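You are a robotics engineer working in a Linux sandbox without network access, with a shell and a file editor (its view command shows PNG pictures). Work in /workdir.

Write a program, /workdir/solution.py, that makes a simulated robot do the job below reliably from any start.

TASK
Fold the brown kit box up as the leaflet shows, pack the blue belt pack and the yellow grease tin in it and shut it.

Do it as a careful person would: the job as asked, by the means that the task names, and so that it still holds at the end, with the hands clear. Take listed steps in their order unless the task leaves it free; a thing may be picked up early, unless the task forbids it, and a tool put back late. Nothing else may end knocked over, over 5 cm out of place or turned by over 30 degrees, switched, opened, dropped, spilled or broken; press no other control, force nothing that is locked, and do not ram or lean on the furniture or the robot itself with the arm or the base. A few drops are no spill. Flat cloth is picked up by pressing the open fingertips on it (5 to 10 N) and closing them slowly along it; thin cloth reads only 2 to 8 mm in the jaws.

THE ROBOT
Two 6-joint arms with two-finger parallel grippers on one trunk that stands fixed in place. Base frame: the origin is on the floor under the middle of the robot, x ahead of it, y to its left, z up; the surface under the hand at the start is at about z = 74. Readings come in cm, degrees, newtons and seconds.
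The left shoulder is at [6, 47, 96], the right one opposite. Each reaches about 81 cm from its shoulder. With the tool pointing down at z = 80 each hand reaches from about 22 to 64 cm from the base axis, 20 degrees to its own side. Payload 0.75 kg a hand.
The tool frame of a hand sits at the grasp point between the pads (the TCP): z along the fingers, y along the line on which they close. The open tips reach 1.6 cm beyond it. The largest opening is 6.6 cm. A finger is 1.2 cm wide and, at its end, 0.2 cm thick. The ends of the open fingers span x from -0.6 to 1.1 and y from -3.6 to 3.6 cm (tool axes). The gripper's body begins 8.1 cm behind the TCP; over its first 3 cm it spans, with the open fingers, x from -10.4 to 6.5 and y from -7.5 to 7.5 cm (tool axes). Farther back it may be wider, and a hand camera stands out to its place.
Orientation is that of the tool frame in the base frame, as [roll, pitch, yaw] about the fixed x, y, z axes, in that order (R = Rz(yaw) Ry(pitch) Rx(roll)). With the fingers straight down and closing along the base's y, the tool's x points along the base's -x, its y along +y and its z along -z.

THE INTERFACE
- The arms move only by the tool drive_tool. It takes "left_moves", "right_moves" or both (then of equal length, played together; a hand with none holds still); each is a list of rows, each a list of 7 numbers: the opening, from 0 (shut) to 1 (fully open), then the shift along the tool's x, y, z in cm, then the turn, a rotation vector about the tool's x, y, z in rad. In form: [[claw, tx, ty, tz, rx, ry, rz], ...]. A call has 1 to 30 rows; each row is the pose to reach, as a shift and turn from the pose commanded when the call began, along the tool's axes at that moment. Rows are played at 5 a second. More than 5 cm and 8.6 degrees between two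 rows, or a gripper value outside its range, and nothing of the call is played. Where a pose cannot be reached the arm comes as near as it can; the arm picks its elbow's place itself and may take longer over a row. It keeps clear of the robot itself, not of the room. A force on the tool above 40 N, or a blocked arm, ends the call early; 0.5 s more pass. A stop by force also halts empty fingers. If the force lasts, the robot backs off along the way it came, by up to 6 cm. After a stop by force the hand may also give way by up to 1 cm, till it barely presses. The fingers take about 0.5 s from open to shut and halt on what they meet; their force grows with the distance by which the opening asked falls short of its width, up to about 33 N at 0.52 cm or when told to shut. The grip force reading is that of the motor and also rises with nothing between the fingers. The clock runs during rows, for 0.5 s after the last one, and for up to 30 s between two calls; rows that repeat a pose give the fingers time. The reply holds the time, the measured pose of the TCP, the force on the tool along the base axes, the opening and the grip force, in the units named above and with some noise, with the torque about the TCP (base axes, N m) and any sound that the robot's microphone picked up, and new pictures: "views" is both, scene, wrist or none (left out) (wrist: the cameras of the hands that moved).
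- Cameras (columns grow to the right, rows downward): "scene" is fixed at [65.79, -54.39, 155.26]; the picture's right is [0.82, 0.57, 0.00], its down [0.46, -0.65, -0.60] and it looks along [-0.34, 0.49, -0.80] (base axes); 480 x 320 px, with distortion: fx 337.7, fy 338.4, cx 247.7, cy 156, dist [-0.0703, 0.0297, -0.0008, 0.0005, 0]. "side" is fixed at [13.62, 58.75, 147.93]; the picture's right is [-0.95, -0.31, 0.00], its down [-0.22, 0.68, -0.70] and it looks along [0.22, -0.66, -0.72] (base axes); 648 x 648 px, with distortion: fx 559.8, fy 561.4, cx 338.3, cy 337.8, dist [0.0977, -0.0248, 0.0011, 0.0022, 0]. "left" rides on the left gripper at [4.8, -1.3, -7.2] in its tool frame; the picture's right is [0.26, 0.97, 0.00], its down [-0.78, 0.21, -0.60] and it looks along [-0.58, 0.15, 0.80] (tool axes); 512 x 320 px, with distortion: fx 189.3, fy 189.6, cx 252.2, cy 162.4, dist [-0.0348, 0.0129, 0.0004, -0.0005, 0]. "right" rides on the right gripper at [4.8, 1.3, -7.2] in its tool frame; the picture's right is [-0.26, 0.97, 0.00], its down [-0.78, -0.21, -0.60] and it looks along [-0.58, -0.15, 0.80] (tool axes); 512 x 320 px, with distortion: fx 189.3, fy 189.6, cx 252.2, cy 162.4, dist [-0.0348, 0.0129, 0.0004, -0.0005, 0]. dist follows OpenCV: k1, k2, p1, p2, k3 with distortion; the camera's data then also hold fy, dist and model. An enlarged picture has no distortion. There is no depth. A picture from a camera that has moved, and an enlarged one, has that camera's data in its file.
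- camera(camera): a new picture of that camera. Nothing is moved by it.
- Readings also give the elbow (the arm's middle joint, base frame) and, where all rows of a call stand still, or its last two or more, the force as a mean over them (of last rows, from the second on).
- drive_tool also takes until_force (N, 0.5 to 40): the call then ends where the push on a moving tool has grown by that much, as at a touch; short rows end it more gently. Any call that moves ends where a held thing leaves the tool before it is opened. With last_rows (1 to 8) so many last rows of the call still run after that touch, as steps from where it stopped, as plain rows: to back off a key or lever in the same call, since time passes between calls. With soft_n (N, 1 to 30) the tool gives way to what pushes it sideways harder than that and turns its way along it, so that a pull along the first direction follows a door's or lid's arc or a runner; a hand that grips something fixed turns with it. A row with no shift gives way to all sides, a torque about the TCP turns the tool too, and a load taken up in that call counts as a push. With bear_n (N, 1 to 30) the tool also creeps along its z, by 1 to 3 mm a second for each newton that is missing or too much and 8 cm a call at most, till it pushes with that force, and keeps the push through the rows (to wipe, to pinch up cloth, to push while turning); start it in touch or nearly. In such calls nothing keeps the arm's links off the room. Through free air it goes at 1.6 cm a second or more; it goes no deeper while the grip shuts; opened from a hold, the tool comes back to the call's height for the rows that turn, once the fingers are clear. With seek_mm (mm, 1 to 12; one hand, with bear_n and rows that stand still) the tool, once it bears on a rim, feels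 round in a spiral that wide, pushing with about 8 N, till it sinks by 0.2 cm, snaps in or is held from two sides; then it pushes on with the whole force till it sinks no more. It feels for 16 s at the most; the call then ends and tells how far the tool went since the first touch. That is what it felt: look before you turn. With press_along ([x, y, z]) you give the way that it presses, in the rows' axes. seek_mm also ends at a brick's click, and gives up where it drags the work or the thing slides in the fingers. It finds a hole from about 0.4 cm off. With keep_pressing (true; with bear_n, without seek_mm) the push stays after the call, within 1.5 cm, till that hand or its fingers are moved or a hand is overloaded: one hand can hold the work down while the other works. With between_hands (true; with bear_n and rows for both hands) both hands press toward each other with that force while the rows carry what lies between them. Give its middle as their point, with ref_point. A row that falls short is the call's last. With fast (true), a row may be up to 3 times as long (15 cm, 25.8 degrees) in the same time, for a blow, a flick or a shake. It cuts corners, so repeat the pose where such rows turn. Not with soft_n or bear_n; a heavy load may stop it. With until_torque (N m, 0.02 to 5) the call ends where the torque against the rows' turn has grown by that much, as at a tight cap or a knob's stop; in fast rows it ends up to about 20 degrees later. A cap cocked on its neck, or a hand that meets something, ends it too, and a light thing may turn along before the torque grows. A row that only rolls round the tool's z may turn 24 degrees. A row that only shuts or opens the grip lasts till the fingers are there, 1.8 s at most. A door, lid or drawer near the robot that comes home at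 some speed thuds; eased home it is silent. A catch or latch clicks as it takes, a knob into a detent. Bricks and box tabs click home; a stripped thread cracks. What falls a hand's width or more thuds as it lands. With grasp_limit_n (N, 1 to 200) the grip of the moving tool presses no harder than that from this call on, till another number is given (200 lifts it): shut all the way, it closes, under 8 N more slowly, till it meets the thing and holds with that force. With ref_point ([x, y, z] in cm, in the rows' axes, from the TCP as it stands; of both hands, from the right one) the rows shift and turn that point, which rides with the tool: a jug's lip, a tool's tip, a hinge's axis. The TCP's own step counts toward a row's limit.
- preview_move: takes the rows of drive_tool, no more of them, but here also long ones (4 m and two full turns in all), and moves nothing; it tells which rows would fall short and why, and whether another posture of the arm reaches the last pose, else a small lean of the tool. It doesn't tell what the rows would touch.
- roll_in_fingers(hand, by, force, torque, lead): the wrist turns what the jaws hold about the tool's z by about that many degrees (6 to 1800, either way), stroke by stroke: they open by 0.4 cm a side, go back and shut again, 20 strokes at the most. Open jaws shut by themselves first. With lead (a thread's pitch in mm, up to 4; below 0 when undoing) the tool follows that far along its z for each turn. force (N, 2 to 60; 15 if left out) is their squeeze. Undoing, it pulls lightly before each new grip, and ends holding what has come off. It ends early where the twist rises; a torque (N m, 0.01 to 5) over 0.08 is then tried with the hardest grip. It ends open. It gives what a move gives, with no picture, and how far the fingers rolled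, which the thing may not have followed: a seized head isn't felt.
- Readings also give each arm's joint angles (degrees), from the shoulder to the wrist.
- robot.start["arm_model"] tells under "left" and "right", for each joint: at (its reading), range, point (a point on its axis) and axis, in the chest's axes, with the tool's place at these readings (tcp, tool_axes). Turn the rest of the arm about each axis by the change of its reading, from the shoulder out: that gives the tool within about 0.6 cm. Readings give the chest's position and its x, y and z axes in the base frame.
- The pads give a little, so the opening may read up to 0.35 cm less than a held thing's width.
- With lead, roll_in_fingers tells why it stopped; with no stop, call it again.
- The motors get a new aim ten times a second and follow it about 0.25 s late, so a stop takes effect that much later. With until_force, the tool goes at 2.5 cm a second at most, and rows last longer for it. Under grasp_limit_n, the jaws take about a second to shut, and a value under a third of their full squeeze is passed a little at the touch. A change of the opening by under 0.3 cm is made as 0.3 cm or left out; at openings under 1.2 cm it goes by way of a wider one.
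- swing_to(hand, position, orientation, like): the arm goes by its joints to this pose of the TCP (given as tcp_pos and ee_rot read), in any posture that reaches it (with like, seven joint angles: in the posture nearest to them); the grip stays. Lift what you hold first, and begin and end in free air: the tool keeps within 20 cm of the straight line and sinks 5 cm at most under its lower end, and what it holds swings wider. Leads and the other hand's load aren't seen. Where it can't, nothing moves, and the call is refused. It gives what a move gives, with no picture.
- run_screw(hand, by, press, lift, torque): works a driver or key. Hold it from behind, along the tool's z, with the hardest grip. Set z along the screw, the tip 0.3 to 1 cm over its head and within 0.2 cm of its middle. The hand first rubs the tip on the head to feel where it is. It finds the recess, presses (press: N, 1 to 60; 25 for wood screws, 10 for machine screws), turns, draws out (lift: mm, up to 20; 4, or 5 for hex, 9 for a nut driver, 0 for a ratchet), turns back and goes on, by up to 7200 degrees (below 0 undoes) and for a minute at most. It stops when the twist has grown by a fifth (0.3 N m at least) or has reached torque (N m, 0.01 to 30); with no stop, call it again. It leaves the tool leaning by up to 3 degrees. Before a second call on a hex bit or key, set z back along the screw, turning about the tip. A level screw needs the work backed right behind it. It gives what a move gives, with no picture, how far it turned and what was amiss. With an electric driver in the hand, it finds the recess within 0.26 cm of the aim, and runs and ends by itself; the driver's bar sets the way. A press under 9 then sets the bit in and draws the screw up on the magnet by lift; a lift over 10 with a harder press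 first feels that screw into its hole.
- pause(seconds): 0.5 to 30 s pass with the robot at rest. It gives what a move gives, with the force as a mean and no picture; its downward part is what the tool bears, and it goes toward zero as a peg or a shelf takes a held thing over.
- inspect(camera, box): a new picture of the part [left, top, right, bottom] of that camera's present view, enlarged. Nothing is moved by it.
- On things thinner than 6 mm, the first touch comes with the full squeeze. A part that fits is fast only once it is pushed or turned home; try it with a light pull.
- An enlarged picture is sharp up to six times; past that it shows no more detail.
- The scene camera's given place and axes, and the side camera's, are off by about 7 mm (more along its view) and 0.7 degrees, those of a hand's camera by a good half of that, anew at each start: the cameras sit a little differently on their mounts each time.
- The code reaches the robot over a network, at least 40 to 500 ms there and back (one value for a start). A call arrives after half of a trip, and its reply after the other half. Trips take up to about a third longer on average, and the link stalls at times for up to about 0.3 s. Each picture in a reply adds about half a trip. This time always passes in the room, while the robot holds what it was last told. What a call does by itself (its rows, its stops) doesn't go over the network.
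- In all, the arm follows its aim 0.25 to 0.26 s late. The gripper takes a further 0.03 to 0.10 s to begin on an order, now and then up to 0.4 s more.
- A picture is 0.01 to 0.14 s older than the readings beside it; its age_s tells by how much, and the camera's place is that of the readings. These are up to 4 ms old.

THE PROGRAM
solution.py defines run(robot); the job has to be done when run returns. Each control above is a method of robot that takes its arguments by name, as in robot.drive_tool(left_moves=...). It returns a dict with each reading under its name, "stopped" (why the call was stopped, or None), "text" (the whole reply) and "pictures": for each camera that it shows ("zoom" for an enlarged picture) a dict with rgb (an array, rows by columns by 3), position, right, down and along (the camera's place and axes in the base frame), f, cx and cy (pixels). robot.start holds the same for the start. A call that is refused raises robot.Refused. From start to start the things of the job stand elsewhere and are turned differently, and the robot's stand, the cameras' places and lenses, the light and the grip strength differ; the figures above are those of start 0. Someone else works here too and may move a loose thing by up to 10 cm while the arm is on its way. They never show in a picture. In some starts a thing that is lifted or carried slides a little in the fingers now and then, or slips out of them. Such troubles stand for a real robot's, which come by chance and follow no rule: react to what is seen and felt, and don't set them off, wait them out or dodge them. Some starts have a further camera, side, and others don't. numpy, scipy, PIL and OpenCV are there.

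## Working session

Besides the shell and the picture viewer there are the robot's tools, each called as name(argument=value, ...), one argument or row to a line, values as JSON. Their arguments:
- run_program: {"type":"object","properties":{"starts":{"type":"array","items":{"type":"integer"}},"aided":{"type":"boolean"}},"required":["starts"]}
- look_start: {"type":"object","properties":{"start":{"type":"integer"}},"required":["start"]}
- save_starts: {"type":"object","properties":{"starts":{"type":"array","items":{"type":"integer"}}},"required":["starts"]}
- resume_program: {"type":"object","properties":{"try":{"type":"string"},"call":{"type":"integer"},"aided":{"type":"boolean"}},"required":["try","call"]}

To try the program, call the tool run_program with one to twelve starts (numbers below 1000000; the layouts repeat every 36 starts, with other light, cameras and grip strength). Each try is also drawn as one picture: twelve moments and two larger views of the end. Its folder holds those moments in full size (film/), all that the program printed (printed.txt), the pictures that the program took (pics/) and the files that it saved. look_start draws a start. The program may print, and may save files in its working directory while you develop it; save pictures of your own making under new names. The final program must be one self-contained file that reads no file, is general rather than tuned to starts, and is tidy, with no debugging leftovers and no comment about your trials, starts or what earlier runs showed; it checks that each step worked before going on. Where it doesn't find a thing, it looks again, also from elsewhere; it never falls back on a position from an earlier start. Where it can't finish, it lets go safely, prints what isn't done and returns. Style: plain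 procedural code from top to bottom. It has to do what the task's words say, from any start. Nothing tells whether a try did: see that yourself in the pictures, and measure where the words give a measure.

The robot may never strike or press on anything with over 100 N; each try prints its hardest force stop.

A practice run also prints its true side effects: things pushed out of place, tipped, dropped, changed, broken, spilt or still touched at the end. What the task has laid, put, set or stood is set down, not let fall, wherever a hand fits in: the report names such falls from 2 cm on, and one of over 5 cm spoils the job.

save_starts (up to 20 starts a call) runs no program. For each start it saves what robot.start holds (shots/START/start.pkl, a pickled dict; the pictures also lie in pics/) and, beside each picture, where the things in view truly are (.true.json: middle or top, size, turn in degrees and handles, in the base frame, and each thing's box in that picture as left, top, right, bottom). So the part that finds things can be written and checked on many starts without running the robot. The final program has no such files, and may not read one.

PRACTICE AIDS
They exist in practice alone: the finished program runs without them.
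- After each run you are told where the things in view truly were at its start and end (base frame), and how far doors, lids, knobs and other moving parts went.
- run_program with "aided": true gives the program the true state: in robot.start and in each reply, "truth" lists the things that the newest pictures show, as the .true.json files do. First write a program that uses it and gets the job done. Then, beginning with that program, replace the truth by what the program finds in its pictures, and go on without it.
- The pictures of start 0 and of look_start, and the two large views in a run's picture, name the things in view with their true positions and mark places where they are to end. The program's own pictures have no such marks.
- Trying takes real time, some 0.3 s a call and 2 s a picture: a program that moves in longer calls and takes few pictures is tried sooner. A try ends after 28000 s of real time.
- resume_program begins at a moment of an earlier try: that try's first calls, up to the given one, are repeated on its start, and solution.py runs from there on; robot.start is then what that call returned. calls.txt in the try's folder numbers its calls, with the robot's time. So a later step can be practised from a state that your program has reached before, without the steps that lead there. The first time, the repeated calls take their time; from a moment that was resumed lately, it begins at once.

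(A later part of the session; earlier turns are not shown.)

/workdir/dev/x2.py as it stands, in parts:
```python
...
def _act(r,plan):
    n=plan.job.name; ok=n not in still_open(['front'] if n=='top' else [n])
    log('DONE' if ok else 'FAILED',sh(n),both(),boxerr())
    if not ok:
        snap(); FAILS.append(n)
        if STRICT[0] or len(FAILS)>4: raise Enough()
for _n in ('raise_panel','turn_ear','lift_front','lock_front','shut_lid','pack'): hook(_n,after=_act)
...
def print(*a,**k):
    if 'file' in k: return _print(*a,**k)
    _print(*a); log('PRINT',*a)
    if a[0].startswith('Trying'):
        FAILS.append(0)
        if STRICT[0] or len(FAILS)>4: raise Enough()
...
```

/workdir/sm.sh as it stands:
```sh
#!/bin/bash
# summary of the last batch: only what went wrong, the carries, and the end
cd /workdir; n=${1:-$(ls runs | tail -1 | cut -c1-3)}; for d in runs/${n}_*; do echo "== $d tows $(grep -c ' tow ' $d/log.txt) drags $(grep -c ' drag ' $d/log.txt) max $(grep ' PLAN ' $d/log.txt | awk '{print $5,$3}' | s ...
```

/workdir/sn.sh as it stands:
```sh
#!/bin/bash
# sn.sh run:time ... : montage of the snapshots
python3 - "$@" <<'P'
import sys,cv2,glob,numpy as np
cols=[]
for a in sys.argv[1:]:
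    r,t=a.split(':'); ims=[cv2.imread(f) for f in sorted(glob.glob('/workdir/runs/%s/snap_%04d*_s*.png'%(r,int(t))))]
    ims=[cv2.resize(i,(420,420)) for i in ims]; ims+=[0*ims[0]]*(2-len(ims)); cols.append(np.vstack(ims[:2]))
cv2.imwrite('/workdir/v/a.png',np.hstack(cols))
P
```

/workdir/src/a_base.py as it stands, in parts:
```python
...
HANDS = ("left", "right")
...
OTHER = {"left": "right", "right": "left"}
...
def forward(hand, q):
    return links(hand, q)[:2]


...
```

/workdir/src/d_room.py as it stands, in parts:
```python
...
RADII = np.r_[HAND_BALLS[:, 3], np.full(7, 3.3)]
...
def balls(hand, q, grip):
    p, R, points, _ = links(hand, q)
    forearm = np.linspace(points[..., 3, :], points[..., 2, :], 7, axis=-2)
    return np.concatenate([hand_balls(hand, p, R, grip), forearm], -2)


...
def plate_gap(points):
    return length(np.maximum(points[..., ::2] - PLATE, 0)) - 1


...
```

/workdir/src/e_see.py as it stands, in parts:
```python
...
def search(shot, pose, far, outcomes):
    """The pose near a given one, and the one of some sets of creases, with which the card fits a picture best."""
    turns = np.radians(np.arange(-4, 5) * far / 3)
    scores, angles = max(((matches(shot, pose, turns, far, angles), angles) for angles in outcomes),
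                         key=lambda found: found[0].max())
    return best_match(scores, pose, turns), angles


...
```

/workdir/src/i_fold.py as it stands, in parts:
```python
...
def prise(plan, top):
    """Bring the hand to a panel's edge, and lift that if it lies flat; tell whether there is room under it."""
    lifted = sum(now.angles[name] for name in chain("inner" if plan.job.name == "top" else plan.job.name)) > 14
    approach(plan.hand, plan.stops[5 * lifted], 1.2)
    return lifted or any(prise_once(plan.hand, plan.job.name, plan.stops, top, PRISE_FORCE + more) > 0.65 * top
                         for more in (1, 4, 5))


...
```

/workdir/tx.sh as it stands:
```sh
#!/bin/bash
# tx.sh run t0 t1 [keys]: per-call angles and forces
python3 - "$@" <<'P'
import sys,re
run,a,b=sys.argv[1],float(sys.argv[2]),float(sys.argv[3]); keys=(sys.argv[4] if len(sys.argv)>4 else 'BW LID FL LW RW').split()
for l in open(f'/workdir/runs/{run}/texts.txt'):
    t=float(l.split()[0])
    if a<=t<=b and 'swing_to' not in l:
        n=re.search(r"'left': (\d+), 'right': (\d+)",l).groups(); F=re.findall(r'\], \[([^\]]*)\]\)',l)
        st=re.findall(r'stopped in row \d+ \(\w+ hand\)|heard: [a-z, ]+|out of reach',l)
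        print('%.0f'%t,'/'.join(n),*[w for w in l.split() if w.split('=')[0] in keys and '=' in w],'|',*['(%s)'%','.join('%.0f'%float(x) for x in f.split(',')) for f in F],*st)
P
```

```bash
cd /workdir && sed -i 's/len(FAILS)>4/len(FAILS)>11/g' dev/x2.py; ./tx.sh 117_start152 470 526 "FW WT IW"; echo; ./tx.sh 117_start152 885 905 "LW BW LID"; echo; grep "PLAN\|prise\|DONE" runs/117_start154/log.txt | head -14 | cut -c1-150; ./tx.sh 117_start154 228 246 "LS RS"; ./tx.sh 117_start154 318 332 "LS RS"; ./sn.sh 117_start152:522 117_start152:904 117_start154:242 117_start154:329 2>&1 | tail -3
```

```text
470 3/3 WT=18 IW=16 | (-2,10,22) (-4,-12,-1)
471 3/3 WT=2 | (-0,7,19) (0,-1,-3)
473 5/5 WT=2 | (-3,5,20) (-5,-4,1)
475 6/6 WT=2 | (-2,2,21) (5,5,-2)
482 0/30 WT=2 | (-1,2,21) (4,4,-4)
483 0/5 WT=2 | (-1,1,20) (5,5,-3)
485 0/6 WT=2 | (-2,2,20) (-0,0,-4)
488 0/6 WT=2 | (-2,1,20) (4,4,-2)
491 1/0 WT=2 | (5,-6,12) (3,2,-1)
497 0/29 WT=2 | (4,-4,13) (1,0,2)
499 0/4 WT=2 | (3,-5,13) (-0,-2,10)
500 3/3 WT=2 | (4,-1,15) (-5,-7,3)
502 5/5 WT=9 IW=7 | (1,8,14) (-3,-12,-4)
503 4/4 WT=18 IW=15 | (1,6,15) (-2,-12,-2)
504 4/4 FW=8 WT=30 IW=16 | (4,4,14) (-1,-6,-2)
506 4/4 FW=12 WT=35 IW=16 | (1,2,14) (-4,-9,3)
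508 7/7 WT=13 IW=4 | (3,-4,15) (4,4,-2)
515 0/30 FW=8 WT=78 IW=9 | (3,-3,16) (5,4,-3)
516 0/5 FW=8 WT=73 IW=7 | (3,-3,15) (5,6,0)
521 0/25 FW=42 WT=44 IW=4 | (1,-1,1) (-4,-5,1) stopped in row 20 (left hand)
524 0/4 FW=40 WT=44 IW=4 | (1,-1,-0) (1,-0,-1)

888 0/30 | (-1,3,22) (0,-0,2)
890 0/4 | (-0,1,22) (-2,-5,7)
891 3/3 | (0,5,20) (-6,-7,4)
892 5/5 LW=11 | (3,10,19) (-8,-10,-6)
894 3/3 LW=4 | (4,8,19) (-0,0,-2)
896 6/6 LW=4 | (0,8,19) (-3,-2,-1)
898 6/6 LW=4 | (-1,4,18) (4,4,-3)
902 0/30 LW=59 | (-3,4,5) (-1,-0,4) stopped in row 22 (right hand)

  115 PLAN s+ l 2.2 (15.3,0) (-0.1,-0.4) 1 hold (-6,-2) (0,0.7)
  148   prise 57
  167 DONE s+ RS=91/94 RF=-37/-39 RB=-37/-38 (38,18,356) e(0.0,0.0,0.2)
  199 PLAN s- l 2.3 (-15.3,0) (0.1,-0.6) 1 hold (6,-2) (0.3,0.6)
  234   prise 55
  295 PLAN s- l 3.8 (-15.3,0) (0.1,-0.4) -1 hold (3,-5.5) (-0.3,0.4)
  333 PLAN e-+ l 0.9 (-10.4,11.6) (-0,-0) 0 hold (3,-5.5) (-0.3,0.4)
  387 DONE e-+ LS=83/88 LF=-22/-22 LB=90/90 (40,14,327) e(-0.1,0.0,-0.1)
  387 PLAN e++ l 2.0 (11.4,11) (-0,-0) 0 hold (-3,-5.5) (0,0.5)
  440 DONE e++ LS=83/83 RS=82/85 RB=91/90 (40,14,328) e(0.0,0.1,-0.4)
  473 PLAN e+- l 1.9 (11.3,-11.1) (-0,-0) 0 hold (-3,-5.5) (0.5,0.5)
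  524 DONE e+- LS=86/85 RF=90/90 (36,24,383) e(-0.0,0.0,0.1)
  560 PLAN e-- r 1.4 (-10.5,-11.5) (-0,-0) 0 hold (3,2) (-0.5,-0.1)
  603 DONE e-- RS=90/92 LF=92/90 (33,13,381) e(-0.2,0.0,-0.1)
228 5/5 LS=11 RS=90 | (-9,7,-7) (7,-3,19)
230 3/3 LS=24 RS=90 | (-12,8,-5) (6,-5,18)
231 3/3 LS=38 RS=90 | (-12,8,-0) (5,-7,18)
232 3/3 LS=56 RS=90 | (-10,8,5) (3,-8,18)
234 7/7 LS=25 RS=90 | (5,-2,-3) (-3,-7,21)
241 30/0 LS=148 RS=90 | (1,-0,2) (1,3,-1) stopped in row 30 (left hand)
319 30/0 LS=81 RS=89 | (5,-3,-2) (-1,-3,17)
322 7/0 LS=81 RS=89 | (2,-0,2) (-1,-1,16)
327 25/0 LS=152 RS=89 | (0,1,4) (1,2,1) stopped in row 25 (left hand)
```

View /workdir/v/a.png

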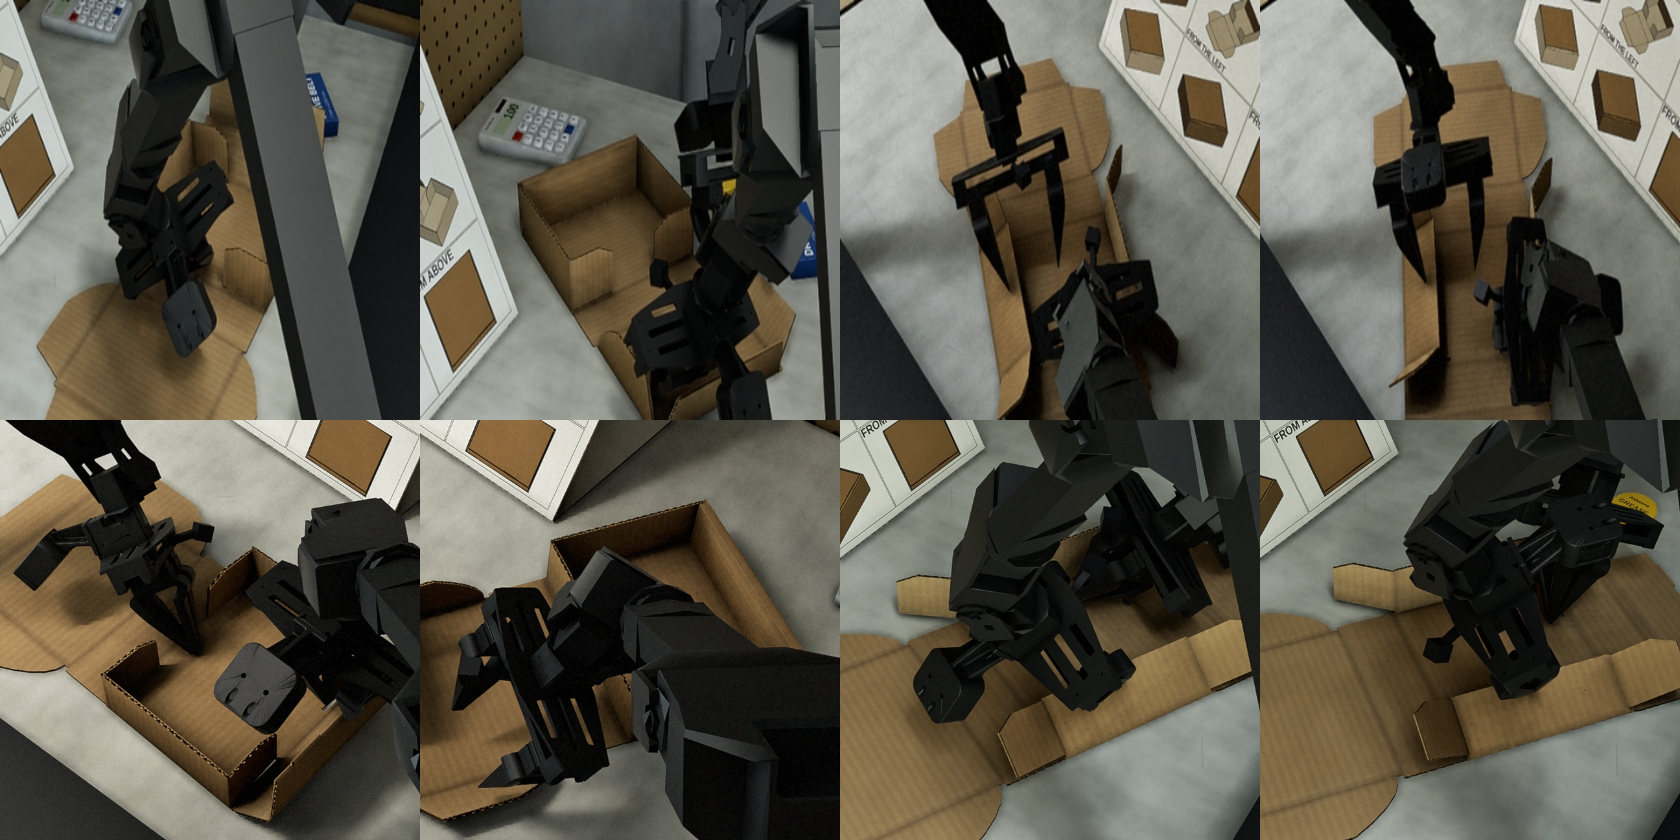

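```bash
cd /workdir && cat > /tmp/q3.py <<'EOF'
import glob,re,numpy as np
exec(''.join(open(f).read() for f in sorted(glob.glob('src/[a-y]_*.py'))))
np.set_printoptions(precision=1,suppress=True,linewidth=200)
names='f1 f2 f3 g1 g2 g3 cam b1 b2 b3 b4 b5 m1 m2 w1 w2 a0 a1 a2 a3 a4 a5 a6'.split()
for f in sorted(glob.glob('runs/09*/texts.txt')+glob.glob('runs/1*/texts.txt')):
    for l in open(f):
        if "passed its limit" in l or 'was blocked' in l:
            m=re.findall(r'\(\[([^\]]*)\], \[',l)
            if len(m)<2: continue
            q={h:np.radians(np.delete(np.array(eval(x)),2)) for h,x in zip(HANDS,m)}
            h='left' if '(left hand)' in l else 'right'
            W=dict(zip(HANDS,map(float,re.search(r'W=([\d.]+)/([\d.]+)',l).groups())))
            B={k:balls(k,q[k],W[k]/6.6) for k in HANDS}
            G=cdist(B[h],B[OTHER[h]])-RADII[:,None]-RADII
            i,j=np.unravel_index(G.argmin(),G.shape)
            print(f[5:17],l.split()[0],h[0],re.search(r"'left': (\d+), 'right': (\d+)",l).groups(),np.degrees(q[h]),'tcp',forward(h,q[h])[0],'arm %.1f'%G.min(),names[i],names[j],'plate %.1f'%(plate_gap(B[h])-RADII).min(),re.findall(r'limit at (\d+)|blocked',l))
EOF
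python3 /tmp/q3.py
```

```text
090_start37/ 1144.4 l ('0', '30') [44.3 49.7 76.7 37.1 41.9 69.8] tcp [40.8  1.8 75.7] arm 7.5 cam m1 plate 17.1 ['40']
092_start40/ 265.8 r ('30', '0') [ 28.5  45.4  94.4  70.9  37.1 -23.9] tcp [ 46.4 -12.1  75.2] arm 4.3 f3 f1 plate 21.6 ['40']
092_start41/ 832.5 l ('30', '0') [ 30.5  31.2 123.8  94.9  41.3  23.5] tcp [34.4 15.  78.3] arm 4.4 f1 f2 plate 8.9 ['42']
093_start63/ 159.7 l ('30', '0') [ 36.2  24.1 115.5  22.1  39.9  -5.9] tcp [33.8 20.7 78.7] arm 5.4 g3 b5 plate 10.5 ['43']
093_start63/ 649.1 l ('30', '0') [ 40.6  21.5 117.4   1.   38.8  85.1] tcp [34.  22.7 79.2] arm 49.4 cam f3 plate 10.6 ['']
097_start83/ 1283.5 l ('29', '0') [ 40.1  30.9  95.7  53.8  45.4 -11.3] tcp [37.5  5.5 85.7] arm 12.5 g1 g1 plate 16.2 ['40']
115_start125 230.1 l ('30', '0') [ 36.2  30.8 115.3  62.3  36.5  41. ] tcp [33.3 14.  77.4] arm 4.0 g2 f3 plate 9.7 ['40']
115_start135 520.4 l ('30', '0') [ 45.   26.  106.8   2.2  44.3 -78.6] tcp [35.  17.3 80. ] arm 39.2 m1 f3 plate 11.2 ['']
117_start152 520.7 l ('0', '25') [ 42.2  45.4  93.5  63.5  41.7 121.2] tcp [35.5  4.2 75.1] arm 13.1 b5 b1 plate 11.1 ['40']
117_start152 902.5 r ('0', '30') [40.  32.7 99.4 32.7 52.7 55.1] tcp [ 33.8 -12.5  79.9] arm 5.7 f2 b5 plate 12.1 ['40']
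117_start154 240.7 l ('30', '0') [ 26.   31.4 113.9  62.2  45.2  35. ] tcp [36.8 18.  78.5] arm 3.2 g1 g2 plate 13.4 ['40']
117_start154 327.2 l ('25', '0') [  32.6   29.1  111.    43.1   40.5 -130.4] tcp [36.2 17.2 78.6] arm 5.1 f1 f2 plate 13.2 ['40']
```

```bash
cd /workdir && sed -i 's/> 0.65 \* top/> 0.55 * top/' src/i_fold.py && ./mk.sh dev/x2.py
```

```text
(no output)
```

run_program(
  starts=[156,158,159,160],
  aided=true,
)

```text
start 156: the program ran to its end; ended at 1192 s after 459 calls; force stops 0; side effects: none; picture: runs/118_start156/film.png
truly, at the start (base frame, cm): brown kit box middle [33.9, 6.6, 74.1], turned -30.0 degrees; blue belt pack middle [44.7, -22.5, 75.0], turned -167.0 degrees; brown kit box inside top [34.0, 6.8, 74.3], turned -30.0 degrees; yellow grease tin middle [23.1, -31.5, 75.0], turned 97.0 degrees; brown kit box back wall middle [39.1, 15.6, 74.1], turned to -0.0 degrees (shut 90.0, open 0.0); brown kit box left side middle [23.7, 12.5, 74.1], turned to -0.0 degrees (shut 90.0, open 0.0); brown kit box left back ear middle [28.8, 21.4, 74.1], turned to 0.0 degrees (shut 90.0, open 0.0); brown kit box right side middle [44.1, 0.7, 74.1], turned to 0.0 degrees (shut 90.0, open 0.0); brown kit box front wall middle [28.8, -2.3, 74.1], turned to -0.0 degrees (shut 90.0, open 0.0); brown kit box right back ear middle [49.3, 9.6, 74.1], turned to 0.0 degrees (shut 90.0, open 0.0); brown kit box lid middle [43.9, 24.1, 74.1], turned to 0.0 degrees (shut 90.0, open 0.0); brown kit box left front ear middle [18.6, 3.6, 74.1], turned to -0.0 degrees (shut 90.0, open 0.0); brown kit box wall top middle [27.3, -4.9, 74.1], turned to -0.0 degrees (shut 90.0, open 0.0); brown kit box left lid wing middle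 [34.8, 29.7, 74.1], turned to 0.0 degrees (shut 90.0, open 0.0); brown kit box right front ear middle [39.0, -8.1, 74.1], turned to -0.0 degrees (shut 90.0, open 0.0); brown kit box inner wall middle [25.8, -7.4, 74.1], turned to -0.0 degrees (shut 90.0, open 0.0)
truly, at the end (base frame, cm): brown kit box middle [37.3, 0.7, 74.1], turned -23.0 degrees; blue belt pack middle [33.8, 2.6, 75.3], turned -114.0 degrees; brown kit box inside top [37.3, 0.9, 74.3], turned -23.0 degrees; yellow grease tin middle [40.3, -0.5, 75.3], turned -60.0 degrees; brown kit box left back ear middle [34.5, 10.0, 76.8], turned to 89.5 degrees (shut 90.0, open 0.0); brown kit box wall top middle [34.3, -6.0, 79.5], turned to 88.6 degrees (shut 90.0, open 0.0); brown kit box right front ear middle [40.1, -8.5, 76.8], turned to 89.6 degrees (shut 90.0, open 0.0); brown kit box back wall middle [40.3, 7.9, 76.8], turned to 87.7 degrees (shut 90.0, open 0.0); brown kit box front wall middle [34.2, -6.3, 76.8], turned to 89.5 degrees (shut 90.0, open 0.0); brown kit box inner wall middle [34.5, -5.7, 76.9], turned to 90.6 degrees (shut 90.0, open 0.0); brown kit box lid flap middle [34.7, -5.2, 76.9], turned to 86.1 degrees (shut 90.0, open 0.0); brown kit box left lid wing middle [29.5, 4.6, 77.2], turned to 91.6 degrees (shut 90.0, open 0.0); brown kit box left side middle [28.9, 4.4, 76.8], turned to 89.9 degrees (shut 90.0, open 0.0); brown kit box left front ear middle [28.6, -3.5, 76.8], turned to 89.6 degrees (shut 90.0, open 0.0); brown kit box lid middle [37.5, 1.4, 79.3], turned to 93.7 degrees (shut 90.0, open 0.0); brown kit box right back ear middle [45.9, 5.0, 76.8], turned to 89.5 degrees (shut 90.0, open 0.0)
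truly, parts that move: brown kit box back wall turns from 90 (shut) to 0 (open) degrees: -0 at the start, -0.7 to 90.5 on the way, 87.7 at the end; brown kit box left side turns from 90 (shut) to 0 (open) degrees: -0 at the start, -0 to 161.7 on the way, 89.9 at the end; brown kit box left back ear turns from 90 (shut) to 0 (open) degrees: 0 at the start, -78.9 to 172 on the way, 89.5 at the end; brown kit box right side turns from 90 (shut) to 0 (open) degrees: 0 at the start, 0 to 156.7 on the way, 89.7 at the end; brown kit box front wall turns from 90 (shut) to 0 (open) degrees: -0 at the start, -0.1 to 90.5 on the way, 89.5 at the end; brown kit box right back ear turns from 90 (shut) to 0 (open) degrees: 0 at the start, -61.4 to 172 on the way, 89.5 at the end; brown kit box lid turns from 90 (shut) to 0 (open) degrees: 0 at the start, -0.3 to 93.7 on the way, 93.7 at the end; brown kit box left front ear turns from 90 (shut) to 0 (open) degrees: -0 at the start, -78.8 to 172 on the way, 89.6 at the end
The box is folded, packed and shut.

start 158: the program ran to its end; ended at 1158 s after 460 calls; force stops 0; side effects: none; picture: runs/118_start158/film.png
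truly, at the start (base frame, cm): brown kit box middle [37.6, 9.8, 74.1], turned -19.0 degrees; blue belt pack middle [41.8, -18.4, 75.0], turned 74.0 degrees; brown kit box inside top [37.6, 9.9, 74.3], turned -19.0 degrees; yellow grease tin middle [26.6, -21.6, 75.0], turned 164.0 degrees; brown kit box back wall middle [41.0, 19.5, 74.1], turned to -0.0 degrees (shut 90.0, open 0.0); brown kit box right side middle [48.7, 5.8, 74.1], turned to 0.0 degrees (shut 90.0, open 0.0); brown kit box right back ear middle [52.1, 15.5, 74.1], turned to 0.0 degrees (shut 90.0, open 0.0); brown kit box front wall middle [34.1, 0.0, 74.1], turned to -0.0 degrees (shut 90.0, open 0.0); brown kit box left side middle [26.4, 13.7, 74.1], turned to 0.0 degrees (shut 90.0, open 0.0); brown kit box left back ear middle [29.9, 23.4, 74.1], turned to 0.0 degrees (shut 90.0, open 0.0); brown kit box wall top middle [33.1, -2.8, 74.1], turned to -0.0 degrees (shut 90.0, open 0.0); brown kit box lid middle [44.3, 28.8, 74.1], turned to 0.0 degrees (shut 90.0, open 0.0); brown kit box right front ear middle [45.3, -3.8, 74.1], turned to -0.0 degrees (shut 90.0, open 0.0); brown kit box left front ear middle [23.0, 4.0, 74.1], turned to -0.0 degrees (shut 90.0, open 0.0); brown kit box right lid wing middle [54.5, 25.5, 74.1], turned to 0.0 degrees (shut 90.0, open 0.0); brown kit box inner wall middle [32.2, -5.6, 74.1], turned to -0.0 degrees (shut 90.0, open 0.0)
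truly, at the end (base frame, cm): brown kit box middle [40.2, 1.4, 74.1], turned -13.0 degrees; blue belt pack middle [36.4, 2.8, 75.3], turned 77.0 degrees; brown kit box inside top [40.3, 1.5, 74.3], turned -13.0 degrees; yellow grease tin middle [43.7, 1.0, 75.3], turned 129.0 degrees; brown kit box left back ear middle [35.9, 10.0, 76.8], turned to 89.5 degrees (shut 90.0, open 0.0); brown kit box back wall middle [42.0, 8.9, 76.8], turned to 87.6 degrees (shut 90.0, open 0.0); brown kit box wall top middle [38.5, -5.8, 79.4], turned to 93.5 degrees (shut 90.0, open 0.0); brown kit box left lid wing middle [31.8, 3.8, 77.4], turned to 88.1 degrees (shut 90.0, open 0.0); brown kit box front wall middle [38.5, -6.1, 76.8], turned to 89.5 degrees (shut 90.0, open 0.0); brown kit box left side middle [31.3, 3.5, 76.8], turned to 90.2 degrees (shut 90.0, open 0.0); brown kit box left front ear middle [32.5, -4.3, 76.8], turned to 89.6 degrees (shut 90.0, open 0.0); brown kit box inner wall middle [38.6, -5.4, 76.8], turned to 85.7 degrees (shut 90.0, open 0.0); brown kit box lid flap middle [38.7, -5.0, 77.2], turned to 87.1 degrees (shut 90.0, open 0.0); brown kit box right front ear middle [44.6, -7.2, 76.8], turned to 89.6 degrees (shut 90.0, open 0.0); brown kit box lid middle [40.4, 2.1, 79.4], turned to 92.6 degrees (shut 90.0, open 0.0); brown kit box right back ear middle [48.0, 7.1, 76.8], turned to 89.5 degrees (shut 90.0, open 0.0)
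truly, parts that move: brown kit box back wall turns from 90 (shut) to 0 (open) degrees: -0 at the start, -0.8 to 90.5 on the way, 87.6 at the end; brown kit box right side turns from 90 (shut) to 0 (open) degrees: 0 at the start, 0 to 160.2 on the way, 89.9 at the end; brown kit box right back ear turns from 90 (shut) to 0 (open) degrees: 0 at the start, -75.1 to 172 on the way, 89.5 at the end; brown kit box front wall turns from 90 (shut) to 0 (open) degrees: -0 at the start, -0 to 90.5 on the way, 89.5 at the end; brown kit box left side turns from 90 (shut) to 0 (open) degrees: 0 at the start, 0 to 161.1 on the way, 90.2 at the end; brown kit box left back ear turns from 90 (shut) to 0 (open) degrees: 0 at the start, -78.1 to 172 on the way, 89.5 at the end; brown kit box wall top turns from 90 (shut) to 0 (open) degrees: -0 at the start, -0.1 to 98 on the way, 93.5 at the end; brown kit box lid turns from 90 (shut) to 0 (open) degrees: 0 at the start, -0.4 to 92.6 on the way, 92.6 at the end
The box is folded, packed and shut.

start 159: the program ran to its end; ended at 1232 s after 445 calls; force stops 1, the hardest at 40 N; side effects: none; picture: runs/118_start159/film.png
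truly, at the start (base frame, cm): brown kit box middle [43.2, 4.9, 74.1], turned -3.0 degrees; blue belt pack middle [52.7, -20.1, 75.0], turned -176.0 degrees; brown kit box inside top [43.2, 5.1, 74.3], turned -3.0 degrees; yellow grease tin middle [50.7, -30.9, 75.0], turned -117.0 degrees; brown kit box left side middle [31.4, 5.4, 74.1], turned to 0.0 degrees (shut 90.0, open 0.0); brown kit box left back ear middle [31.8, 15.7, 74.1], turned to 0.0 degrees (shut 90.0, open 0.0); brown kit box left front ear middle [30.9, -4.8, 74.1], turned to -0.0 degrees (shut 90.0, open 0.0); brown kit box back wall middle [43.6, 15.2, 74.1], turned to -0.0 degrees (shut 90.0, open 0.0); brown kit box front wall middle [42.7, -5.4, 74.1], turned to -0.0 degrees (shut 90.0, open 0.0); brown kit box wall top middle [42.6, -8.4, 74.1], turned to -0.0 degrees (shut 90.0, open 0.0); brown kit box inner wall middle [42.5, -11.3, 74.1], turned to -0.0 degrees (shut 90.0, open 0.0); brown kit box left lid wing middle [33.4, 25.8, 74.1], turned to 0.0 degrees (shut 90.0, open 0.0); brown kit box right side middle [55.0, 4.4, 74.1], turned to 0.0 degrees (shut 90.0, open 0.0); brown kit box lid middle [44.1, 25.0, 74.1], turned to 0.0 degrees (shut 90.0, open 0.0); brown kit box right back ear middle [55.4, 14.6, 74.1], turned to 0.0 degrees (shut 90.0, open 0.0); brown kit box right front ear middle [54.5, -5.9, 74.1], turned to -0.0 degrees (shut 90.0, open 0.0)
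truly, at the end (base frame, cm): brown kit box middle [33.4, -6.0, 74.1], turned -26.0 degrees; blue belt pack middle [30.2, -4.2, 75.3], turned -116.0 degrees; brown kit box inside top [33.5, -5.8, 74.3], turned -26.0 degrees; yellow grease tin middle [36.6, -7.1, 75.3], turned -140.0 degrees; brown kit box wall top middle [30.2, -12.6, 79.4], turned to 92.2 degrees (shut 90.0, open 0.0); brown kit box right front ear middle [35.8, -15.3, 76.8], turned to 89.6 degrees (shut 90.0, open 0.0); brown kit box front wall middle [30.1, -12.9, 76.8], turned to 89.5 degrees (shut 90.0, open 0.0); brown kit box inner wall middle [30.4, -12.2, 76.8], turned to 87.0 degrees (shut 90.0, open 0.0); brown kit box lid flap middle [30.6, -11.8, 76.6], turned to 84.9 degrees (shut 90.0, open 0.0); brown kit box left front ear middle [24.6, -9.8, 76.8], turned to 89.6 degrees (shut 90.0, open 0.0); brown kit box right side middle [41.6, -10.0, 76.8], turned to 90.3 degrees (shut 90.0, open 0.0); brown kit box right lid wing middle [41.5, -9.4, 77.1], turned to 89.1 degrees (shut 90.0, open 0.0); brown kit box lid middle [33.8, -5.3, 79.1], turned to 94.9 degrees (shut 90.0, open 0.0); brown kit box left back ear middle [31.1, 3.4, 76.8], turned to 89.5 degrees (shut 90.0, open 0.0); brown kit box left lid wing middle [26.0, -1.8, 77.1], turned to 94.0 degrees (shut 90.0, open 0.0); brown kit box left side middle [25.3, -1.9, 76.8], turned to 90.4 degrees (shut 90.0, open 0.0)
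truly, parts that move: brown kit box left side turns from 90 (shut) to 0 (open) degrees: 0 at the start, 0 to 160.8 on the way, 90.4 at the end; brown kit box left back ear turns from 90 (shut) to 0 (open) degrees: 0 at the start, -77.4 to 172 on the way, 89.5 at the end; brown kit box left front ear turns from 90 (shut) to 0 (open) degrees: -0 at the start, -77.4 to 172 on the way, 89.6 at the end; brown kit box back wall turns from 90 (shut) to 0 (open) degrees: -0 at the start, -1 to 90.5 on the way, 87.8 at the end; brown kit box front wall turns from 90 (shut) to 0 (open) degrees: -0 at the start, -1.8 to 90.6 on the way, 89.5 at the end; brown kit box wall top turns from 90 (shut) to 0 (open) degrees: -0 at the start, -0 to 98.4 on the way, 92.2 at the end; brown kit box inner wall turns from 90 (shut) to 0 (open) degrees: -0 at the start, -0 to 109.6 on the way, 87 at the end; brown kit box left lid wing turns from 90 (shut) to 0 (open) degrees: 0 at the start, 0 to 172 on the way, 94 at the end
Trying again, since a hand was stopped in row 14 (right hand): the force on the tool passed its limit at 40 N (the readings are from after the stop); the commanded pose is now the measured one
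The box is folded, packed and shut.

start 160: the program ran to its end; ended at 1078 s after 387 calls; force stops 0; side effects: none; picture: runs/118_start160/film.png
truly, at the start (base frame, cm): brown kit box middle [44.9, 4.2, 74.1], turned -4.0 degrees; blue belt pack middle [34.8, -30.3, 75.0], turned -5.0 degrees; brown kit box inside top [44.9, 4.3, 74.3], turned -4.0 degrees; yellow grease tin middle [51.9, -39.9, 75.0], turned -64.0 degrees; brown kit box left front ear middle [32.4, -5.2, 74.1], turned to -0.0 degrees (shut 90.0, open 0.0); brown kit box left side middle [33.1, 5.0, 74.1], turned to 0.0 degrees (shut 90.0, open 0.0); brown kit box front wall middle [44.1, -6.1, 74.1], turned to -0.0 degrees (shut 90.0, open 0.0); brown kit box wall top middle [43.9, -9.1, 74.1], turned to -0.0 degrees (shut 90.0, open 0.0); brown kit box inner wall middle [43.7, -12.1, 74.1], turned to -0.0 degrees (shut 90.0, open 0.0); brown kit box left back ear middle [33.9, 15.3, 74.1], turned to 0.0 degrees (shut 90.0, open 0.0); brown kit box back wall middle [45.7, 14.4, 74.1], turned to -0.0 degrees (shut 90.0, open 0.0); brown kit box right front ear middle [55.9, -7.0, 74.1], turned to -0.0 degrees (shut 90.0, open 0.0); brown kit box right side middle [56.7, 3.3, 74.1], turned to 0.0 degrees (shut 90.0, open 0.0); brown kit box left lid wing middle [35.8, 25.4, 74.1], turned to 0.0 degrees (shut 90.0, open 0.0); brown kit box right back ear middle [57.5, 13.5, 74.1], turned to 0.0 degrees (shut 90.0, open 0.0); brown kit box lid middle [46.4, 24.2, 74.1], turned to 0.0 degrees (shut 90.0, open 0.0)
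truly, at the end (base frame, cm): brown kit box middle [32.3, -6.9, 74.1], turned -28.0 degrees; blue belt pack middle [29.1, -4.7, 75.3], turned 63.0 degrees; brown kit box inside top [32.4, -6.7, 74.3], turned -28.0 degrees; yellow grease tin middle [35.4, -8.2, 75.3], turned -60.0 degrees; brown kit box wall top middle [28.9, -13.4, 79.5], turned to 77.9 degrees (shut 90.0, open 0.0); brown kit box right front ear middle [34.4, -16.3, 76.8], turned to 89.6 degrees (shut 90.0, open 0.0); brown kit box front wall middle [28.7, -13.7, 76.8], turned to 89.6 degrees (shut 90.0, open 0.0); brown kit box inner wall middle [29.1, -13.1, 77.0], turned to 101.1 degrees (shut 90.0, open 0.0); brown kit box lid flap middle [29.3, -12.7, 77.3], turned to 87.5 degrees (shut 90.0, open 0.0); brown kit box left front ear middle [23.4, -10.5, 76.8], turned to 89.6 degrees (shut 90.0, open 0.0); brown kit box right lid wing middle [40.2, -10.6, 77.4], turned to 89.0 degrees (shut 90.0, open 0.0); brown kit box right side middle [40.5, -11.2, 76.8], turned to 89.3 degrees (shut 90.0, open 0.0); brown kit box lid middle [32.7, -6.3, 79.5], turned to 92.2 degrees (shut 90.0, open 0.0); brown kit box left lid wing middle [24.8, -2.5, 77.4], turned to 88.1 degrees (shut 90.0, open 0.0); brown kit box left back ear middle [30.2, 2.5, 76.8], turned to 89.5 degrees (shut 90.0, open 0.0); brown kit box left side middle [24.2, -2.6, 76.8], turned to 89.5 degrees (shut 90.0, open 0.0)
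truly, parts that move: brown kit box left front ear turns from 90 (shut) to 0 (open) degrees: -0 at the start, -78.9 to 172 on the way, 89.6 at the end; brown kit box left side turns from 90 (shut) to 0 (open) degrees: 0 at the start, 0 to 161.6 on the way, 89.5 at the end; brown kit box front wall turns from 90 (shut) to 0 (open) degrees: -0 at the start, -0.1 to 90.6 on the way, 89.6 at the end; brown kit box wall top turns from 90 (shut) to 0 (open) degrees: -0 at the start, -0.1 to 79.9 on the way, 77.9 at the end; brown kit box inner wall turns from 90 (shut) to 0 (open) degrees: -0 at the start, -0 to 130 on the way, 101.1 at the end; brown kit box left back ear turns from 90 (shut) to 0 (open) degrees: 0 at the start, -78.9 to 172 on the way, 89.5 at the end; brown kit box back wall turns from 90 (shut) to 0 (open) degrees: -0 at the start, -0.7 to 90.5 on the way, 87.6 at the end; brown kit box right front ear turns from 90 (shut) to 0 (open) degrees: -0 at the start, -75.3 to 172 on the way, 89.6 at the end
The box is folded, packed and shut.
```

```bash
cd /workdir && ./sm.sh 118 150; cat dev/lk2.py; for r in 118_start160 116_start163 117_start150 118_start158 118_start156; do t=$(grep "DONE front" runs/$r/log.txt | awk '{print $1}'); echo "== $r"; grep "PLAN front" runs/$r/log.txt; ./tx.sh $r $((t-42)) $((t-4)) "FW WT IW" | tail -19 | cut -c1-90; done
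```

```text
== runs/118_start156 tows 8 drags 0 max 3.3 s-
  140   prise 19
  157   prise 38
  243   prise 30
  252   prise 17
  260   prise 0
  262 FAILED s- LS=36/36 (41,2,372) e(-0.9,0.3,0.3)
  283 FAILED s- LS=82/82 LF=-34/-34 LB=-34/-40 (41,2,372) e(-0.9,0.3,0.4)
  758   prise 35
 1188 PRINT The box is folded, packed and shut.
 1192 END LS=90 RS=90 LF=90 RF=90 LB=90 RB=90 FW=90 WT=89 IW=91 BW=88 LID=94 LW=92 RW=88 FL=86 [([33.8, 2.6, 75.3], -114.0, 0), ([40.3, -0.5, 75.3], -
== runs/118_start158 tows 5 drags 2 max 2.4 s-
  722   prise 0
  728   prise 0
  735   prise 0
  740 FAILED flap  (37,-4,360) e(0.1,0.4,-0.2)
  827   read_box failed 46 left flap share 0.96 247 [0.   3.02]
  832 FAILED flap  (44,-16,373) e(0.3,0.8,0.2)
  943   prise 24
 1155 PRINT The box is folded, packed and shut.
 1158 END LS=90 RS=90 LF=90 RF=90 LB=90 RB=90 FW=90 WT=94 IW=86 BW=88 LID=93 LW=88 RW=88 FL=87 [([36.4, 2.8, 75.3], 77.0, 0), ([43.7, 1.0, 75.3], 129.
== runs/118_start159 tows 5 drags 0 max 2.7 w-
  282   read_box failed 26 left s+ share 0.75 179 [ 92.   -40.   -40.     1.32]
  377 PRINT Trying again, since stopped in row 14 (right hand):  40 N 
  381   read_box failed 30 right e-- share 0.97 189 [ 0.   -0.08]
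  387   read_box failed 31 right e-- share 0.93 150 [4. 0.]
  401   read_box failed 32 left e-- share 0.83 170 [16.    0.64]
  406   read_box failed 33 right e-- share 0.93 188 [ 0.   -0.09]
  987 CARRY belt pack r 1.0 False [ 52.69 -20.37   3.1 ] [([52.7, -20.1, 75.0], -176.0, 0), ([50.7, -30.9, 75.0], -117.0, 0)]
  996 FAILED belt pack  (33,-7,-28) e(-0.1,0.1,0.1)
 1227 PRINT The box is folded, packed and shut.
 1231 END LS=90 RS=90 LF=90 RF=90 LB=90 RB=90 FW=90 WT=92 IW=87 BW=88 LID=95 LW=94 RW=89 FL=85 [([30.2, -4.2, 75.3], -116.0, 0), ([36.6, -7.1, 75.3], 
== runs/118_start160 tows 6 drags 1 max 2.1 w-
 1073 PRINT The box is folded, packed and shut.
 1077 END LS=90 RS=89 LF=90 RF=90 LB=90 RB=90 FW=90 WT=78 IW=101 BW=88 LID=92 LW=88 RW=89 FL=88 [([29.1, -4.7, 75.3], 63.0, 0), ([35.4, -8.2, 75.3], -
import sys,re,glob,pickle,os
src=''.join(open(f).read() for f in sorted(glob.glob('/workdir/src/[a-y]_*.py'))); exec(src)
T=lambda f:float(re.findall(r'([\d.]+)\.pkl',f)[0])
for run in sorted(glob.glob('/workdir/runs/*_start*')):
    if int(os.path.basename(run)[:3])<int(sys.argv[1]) or not os.path.exists(run+'/texts.txt') or not os.path.exists(run+'/log.txt'): continue
    L=open(run+'/log.txt').read().split('\n')
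    for i,l0 in enumerate(L):
        if 'PLAN front' not in l0: continue
        t0=float(l0.split()[0]); A={'l':'left','r':'right'}[l0.split()[3]]
        t1=next((float(l.split()[0]) for l in L[i+1:] if re.search('DONE|FAILED|PRINT|END',l)),None)
        cks=[f for f in glob.glob(run+'/ck_*.pkl') if T(f)<t0+30]
        if not cks or t1 is None: continue
        vars(now).update(pickle.load(open(max(cks,key=T),'rb'))); o=[]; was=9; 
        for l in open(run+'/texts.txt'):
            t=float(l.split()[0])
            if t0<=t<=t1 and 'drive_tool' in l and ' W=' in l and 'WT=' in l:
                J=re.findall(r'\((\[[^\]]*\]), (\[[^\]]*\])\)',l); W=dict(zip(HANDS,map(float,re.search(r'W=([\d.]+)/([\d.]+)',l).groups()))); P={};F={};RR={}
                for h,(q,f) in zip(HANDS,J):
                    q=np.radians(np.delete(eval(q),2))+now.arm[h].offset; p,R=forward(h,q); P[h]=in_box(p+R@TIP); F[h]=eval(f)[2]; RR[h]=box_axes()[0].T@R
                B=OTHER[A]
                if P[A][2]<2.5 and P[A][1]<-6 and -9<P[B][1]<-4 and P[B][2]<6.6 or 'click' in l:
                    if was>6.6: o.append('| ln%.0f WT%s'%(np.degrees(np.arcsin(RR[B][1,2])),re.search(r'WT=(\d+)',l).group(1)))
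                    s='%.1f/%.1f/%.0f%s'%(P[B][1]-P[A][1]+W[A]/2,P[B][2],F[B],'*'*l.count('click'))
                    if was>6.6 or F[B]>9 and abs(F[B]-lastF)>3 or 'click' in l: o.append(s)
                    lastF=F[B]
                    if 'click' in l: break
                was=P[B][2] if -9<P[B][1]<-4 else 9
        print(os.path.basename(run)[:3],os.path.basename(run)[9:],*o)
== 118_start160
  590 PLAN front r 1.6 (0,-14.8) (-0.2,0.5) 1 hold (0,5.5) (-0.1,-0.7)
613 0/22 FW=90 WT=16 IW=64 | (1,1,18) (-5,-7,3)
614 0/5 FW=90 WT=19 IW=83 | (1,-0,17) (-6,-5,4)
616 0/4 FW=90 WT=22 IW=98 | (1,1,18) (-7,-5,4)
617 0/3 FW=88 WT=21 IW=115 | (0,1,17) (-5,-5,3)
618 0/3 FW=90 WT=21 IW=129 | (0,1,18) (-5,-4,5)
620 0/4 FW=90 WT=20 IW=130 | (1,1,18) (1,2,5)
622 0/5 FW=90 WT=44 IW=127 | (0,0,16) (5,8,-4)
624 7/0 FW=90 WT=59 IW=121 | (6,-4,-4) (4,6,-4)
630 22/0 FW=90 WT=59 IW=120 | (-2,8,2) (4,4,-4)
630 1/0 FW=90 WT=59 IW=120 | (-1,10,3) (4,5,-4)
632 4/0 FW=90 WT=59 IW=120 | (0,1,5) (4,4,-6)
634 0/3 FW=90 WT=58 IW=121 | (-0,1,4) (-1,-1,-4)
636 6/0 FW=90 WT=79 IW=101 | (1,0,16) (1,2,-4)
638 0/3 FW=90 WT=80 IW=100 | (-0,0,16) (1,0,-3) heard: click, click 
639 4/0 FW=90 WT=79 IW=100 | (1,-4,20) (0,1,-0)
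640 3/0 FW=90 WT=79 IW=100 | (0,0,9) (0,0,0)
643 0/9 FW=90 WT=79 IW=100 | (1,-0,8) (-1,-1,-3)
645 7/0 FW=90 WT=79 IW=100 | (2,-3,25) (0,1,-4)
648 14/0 FW=90 WT=79 IW=100 | (3,-9,-5) (1,1,-3)
== 116_start163
  564 PLAN front r 1.9 (0,-14.7) (-0.4,0.5) 1 hold (0,5.5) (0.1,-0.7)
583 0/5 FW=90 WT=53 IW=123 | (-4,4,22) (2,4,-5)
585 7/0 FW=90 WT=58 IW=120 | (3,-4,-5) (4,6,-4)
588 12/0 FW=90 WT=59 IW=120 | (-3,4,2) (5,5,-3)
589 1/0 FW=90 WT=59 IW=120 | (-3,6,3) (4,5,-3)
590 4/0 FW=90 WT=60 IW=120 | (1,1,6) (0,-0,-3)
592 0/3 FW=90 WT=55 IW=122 | (2,-1,3) (-0,0,-0)
593 6/0 FW=90 WT=56 IW=121 | (1,-0,6) (-0,-0,-0)
596 11/0 FW=90 WT=57 IW=120 | (3,-6,-4) (2,2,1)
598 5/0 FW=90 WT=57 IW=120 | (-2,4,4) (2,2,0)
599 4/0 FW=90 WT=57 IW=120 | (1,1,8) (2,1,0)
600 0/3 FW=90 WT=57 IW=120 | (1,1,10) (2,0,-0)
602 6/0 FW=90 WT=73 IW=106 | (2,0,19) (1,2,-0)
603 0/3 FW=90 WT=80 IW=99 | (-1,1,2) (1,0,2) heard: click, click  stopped in row 2 (right 
606 5/5 FW=90 WT=80 IW=99 | (3,-1,7) (-7,-8,4)
608 4/0 FW=90 WT=80 IW=99 | (3,-3,15) (-7,-9,4)
609 3/0 FW=90 WT=80 IW=99 | (1,0,4) (-5,-7,4)
611 0/9 FW=90 WT=80 IW=99 | (1,0,3) (0,0,-3)
613 7/0 FW=90 WT=80 IW=99 | (4,-2,18) (2,1,-3)
617 14/0 FW=90 WT=80 IW=99 | (3,-5,-4) (3,3,-4)
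== 117_start150
  622 PLAN front r 2.5 (0,-14.6) (-0.4,0.5) 1 hold (0,5.5) (0.1,-0.5)
644 0/22 FW=90 WT=7 IW=74 | (-2,2,20) (-6,-9,5)
646 0/5 FW=90 WT=10 IW=95 | (-2,2,22) (-4,-7,4)
647 0/4 FW=90 WT=11 IW=109 | (-1,1,20) (-5,-9,5)
649 0/3 FW=88 WT=11 IW=126 | (-3,4,21) (-6,-7,3)
650 0/3 FW=90 WT=12 IW=136 | (-2,2,21) (-5,-8,5)
652 0/4 FW=90 WT=14 IW=137 | (-3,2,21) (-3,-4,4)
654 0/5 FW=91 WT=56 IW=122 | (-2,1,19) (9,11,-5)
656 7/0 FW=90 WT=59 IW=120 | (4,-2,-4) (7,10,-4)
660 16/0 FW=90 WT=59 IW=120 | (4,-4,-3) (6,8,-4)
661 1/0 FW=90 WT=59 IW=120 | (-2,2,1) (6,8,-5)
663 4/0 FW=90 WT=60 IW=120 | (-2,1,11) (5,7,-5)
664 0/3 FW=90 WT=59 IW=119 | (-0,2,9) (0,-2,-0)
666 6/0 FW=90 WT=75 IW=104 | (0,0,15) (-1,-0,-0)
668 0/3 FW=90 WT=77 IW=103 | (-0,1,16) (-1,-0,0)
669 4/0 FW=90 WT=81 IW=99 | (4,-1,24) (-1,-0,-2) heard: click, click 
671 3/0 FW=90 WT=82 IW=99 | (0,1,13) (-0,-1,-3)
673 0/9 FW=90 WT=82 IW=99 | (1,0,12) (3,3,-3)
675 7/0 FW=90 WT=84 IW=96 | (3,-1,25) (4,4,-3)
679 14/0 FW=90 WT=83 IW=96 | (2,-4,-4) (3,4,-2)
== 118_start158
  605 PLAN front r 1.9 (0,-14.6) (-0.2,0.5) 1 hold (0,5.5) (-0.1,-0.7)
629 0/3 FW=89 WT=93 IW=25 | (-4,4,18) (-6,-5,12)
630 0/2 FW=89 WT=98 IW=32 | (-4,6,20) (-3,-2,8)
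631 0/3 FW=89 WT=98 IW=45 | (-3,5,20) (-5,-4,6)
633 0/4 FW=89 WT=97 IW=57 | (-4,5,19) (-1,-1,4)
635 0/5 FW=90 WT=71 IW=103 | (-3,4,18) (4,4,2)
637 7/0 FW=90 WT=70 IW=110 | (5,-4,-4) (2,2,1)
642 24/0 FW=90 WT=70 IW=110 | (-3,9,2) (2,3,0)
643 1/0 FW=90 WT=70 IW=110 | (-2,8,2) (2,2,-0)
644 4/0 FW=90 WT=70 IW=110 | (-1,1,6) (1,2,0)
646 0/3 FW=90 WT=70 IW=109 | (-1,2,5) (4,3,0)
648 6/0 FW=90 WT=70 IW=109 | (1,-2,18) (1,2,-0)
649 0/3 FW=90 WT=70 IW=109 | (1,-1,18) (2,2,-0)
650 4/0 FW=90 WT=70 IW=109 | (-2,6,25) (2,2,-3)
652 0/3 FW=90 WT=81 IW=100 | (-1,3,23) (-2,-1,-0) heard: click, click 
653 3/0 FW=90 WT=81 IW=99 | (2,-6,27) (-1,-2,0)
654 4/0 FW=90 WT=82 IW=99 | (-2,3,15) (-0,-0,-0)
657 0/9 FW=90 WT=82 IW=97 | (-0,2,14) (2,0,-3)
658 7/0 FW=90 WT=95 IW=85 | (0,0,28) (0,1,-3)
662 14/0 FW=90 WT=95 IW=86 | (4,-10,-4) (-1,-0,-2)
== 118_start156
  625 PLAN front r 2.4 (0,-14.9) (-0.4,0.5) 1 hold (0,5.5) (0.1,-0.5)
656 0/4 FW=90 WT=22 IW=132 | (-3,4,22) (-2,-3,4)
659 0/5 FW=90 WT=58 IW=122 | (-2,2,22) (4,4,-6)
660 7/0 FW=90 WT=59 IW=120 | (5,-3,-4) (3,3,-3)
664 16/0 FW=90 WT=59 IW=120 | (3,-4,-5) (2,3,-3)
665 1/0 FW=90 WT=59 IW=120 | (-2,4,3) (3,3,-2)
666 4/0 FW=90 WT=59 IW=120 | (-1,2,6) (2,3,-5)
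668 0/3 FW=90 WT=55 IW=119 | (1,-1,3) (0,3,0)
669 6/0 FW=90 WT=58 IW=120 | (2,-2,9) (-1,-1,-3)
672 11/0 FW=90 WT=59 IW=120 | (2,-4,-4) (3,4,-2)
674 5/0 FW=90 WT=59 IW=120 | (-2,4,3) (3,2,-2)
675 4/0 FW=90 WT=59 IW=120 | (-1,2,8) (2,3,-4)
676 0/3 FW=90 WT=60 IW=119 | (-0,3,8) (3,2,-4)
678 6/0 FW=90 WT=67 IW=113 | (3,-0,18) (2,2,-4)
679 0/3 FW=90 WT=72 IW=108 | (1,-2,18) (3,2,-3)
680 4/0 FW=90 WT=80 IW=100 | (1,0,24) (2,1,-4) heard: click, click 
682 3/0 FW=90 WT=80 IW=100 | (1,1,14) (2,2,-3)
684 0/9 FW=90 WT=80 IW=99 | (-0,0,12) (-0,0,-3)
686 7/0 FW=90 WT=89 IW=92 | (1,0,25) (1,2,-4)
689 14/0 FW=90 WT=89 IW=90 | (3,-5,-4) (2,-1,-3)
```

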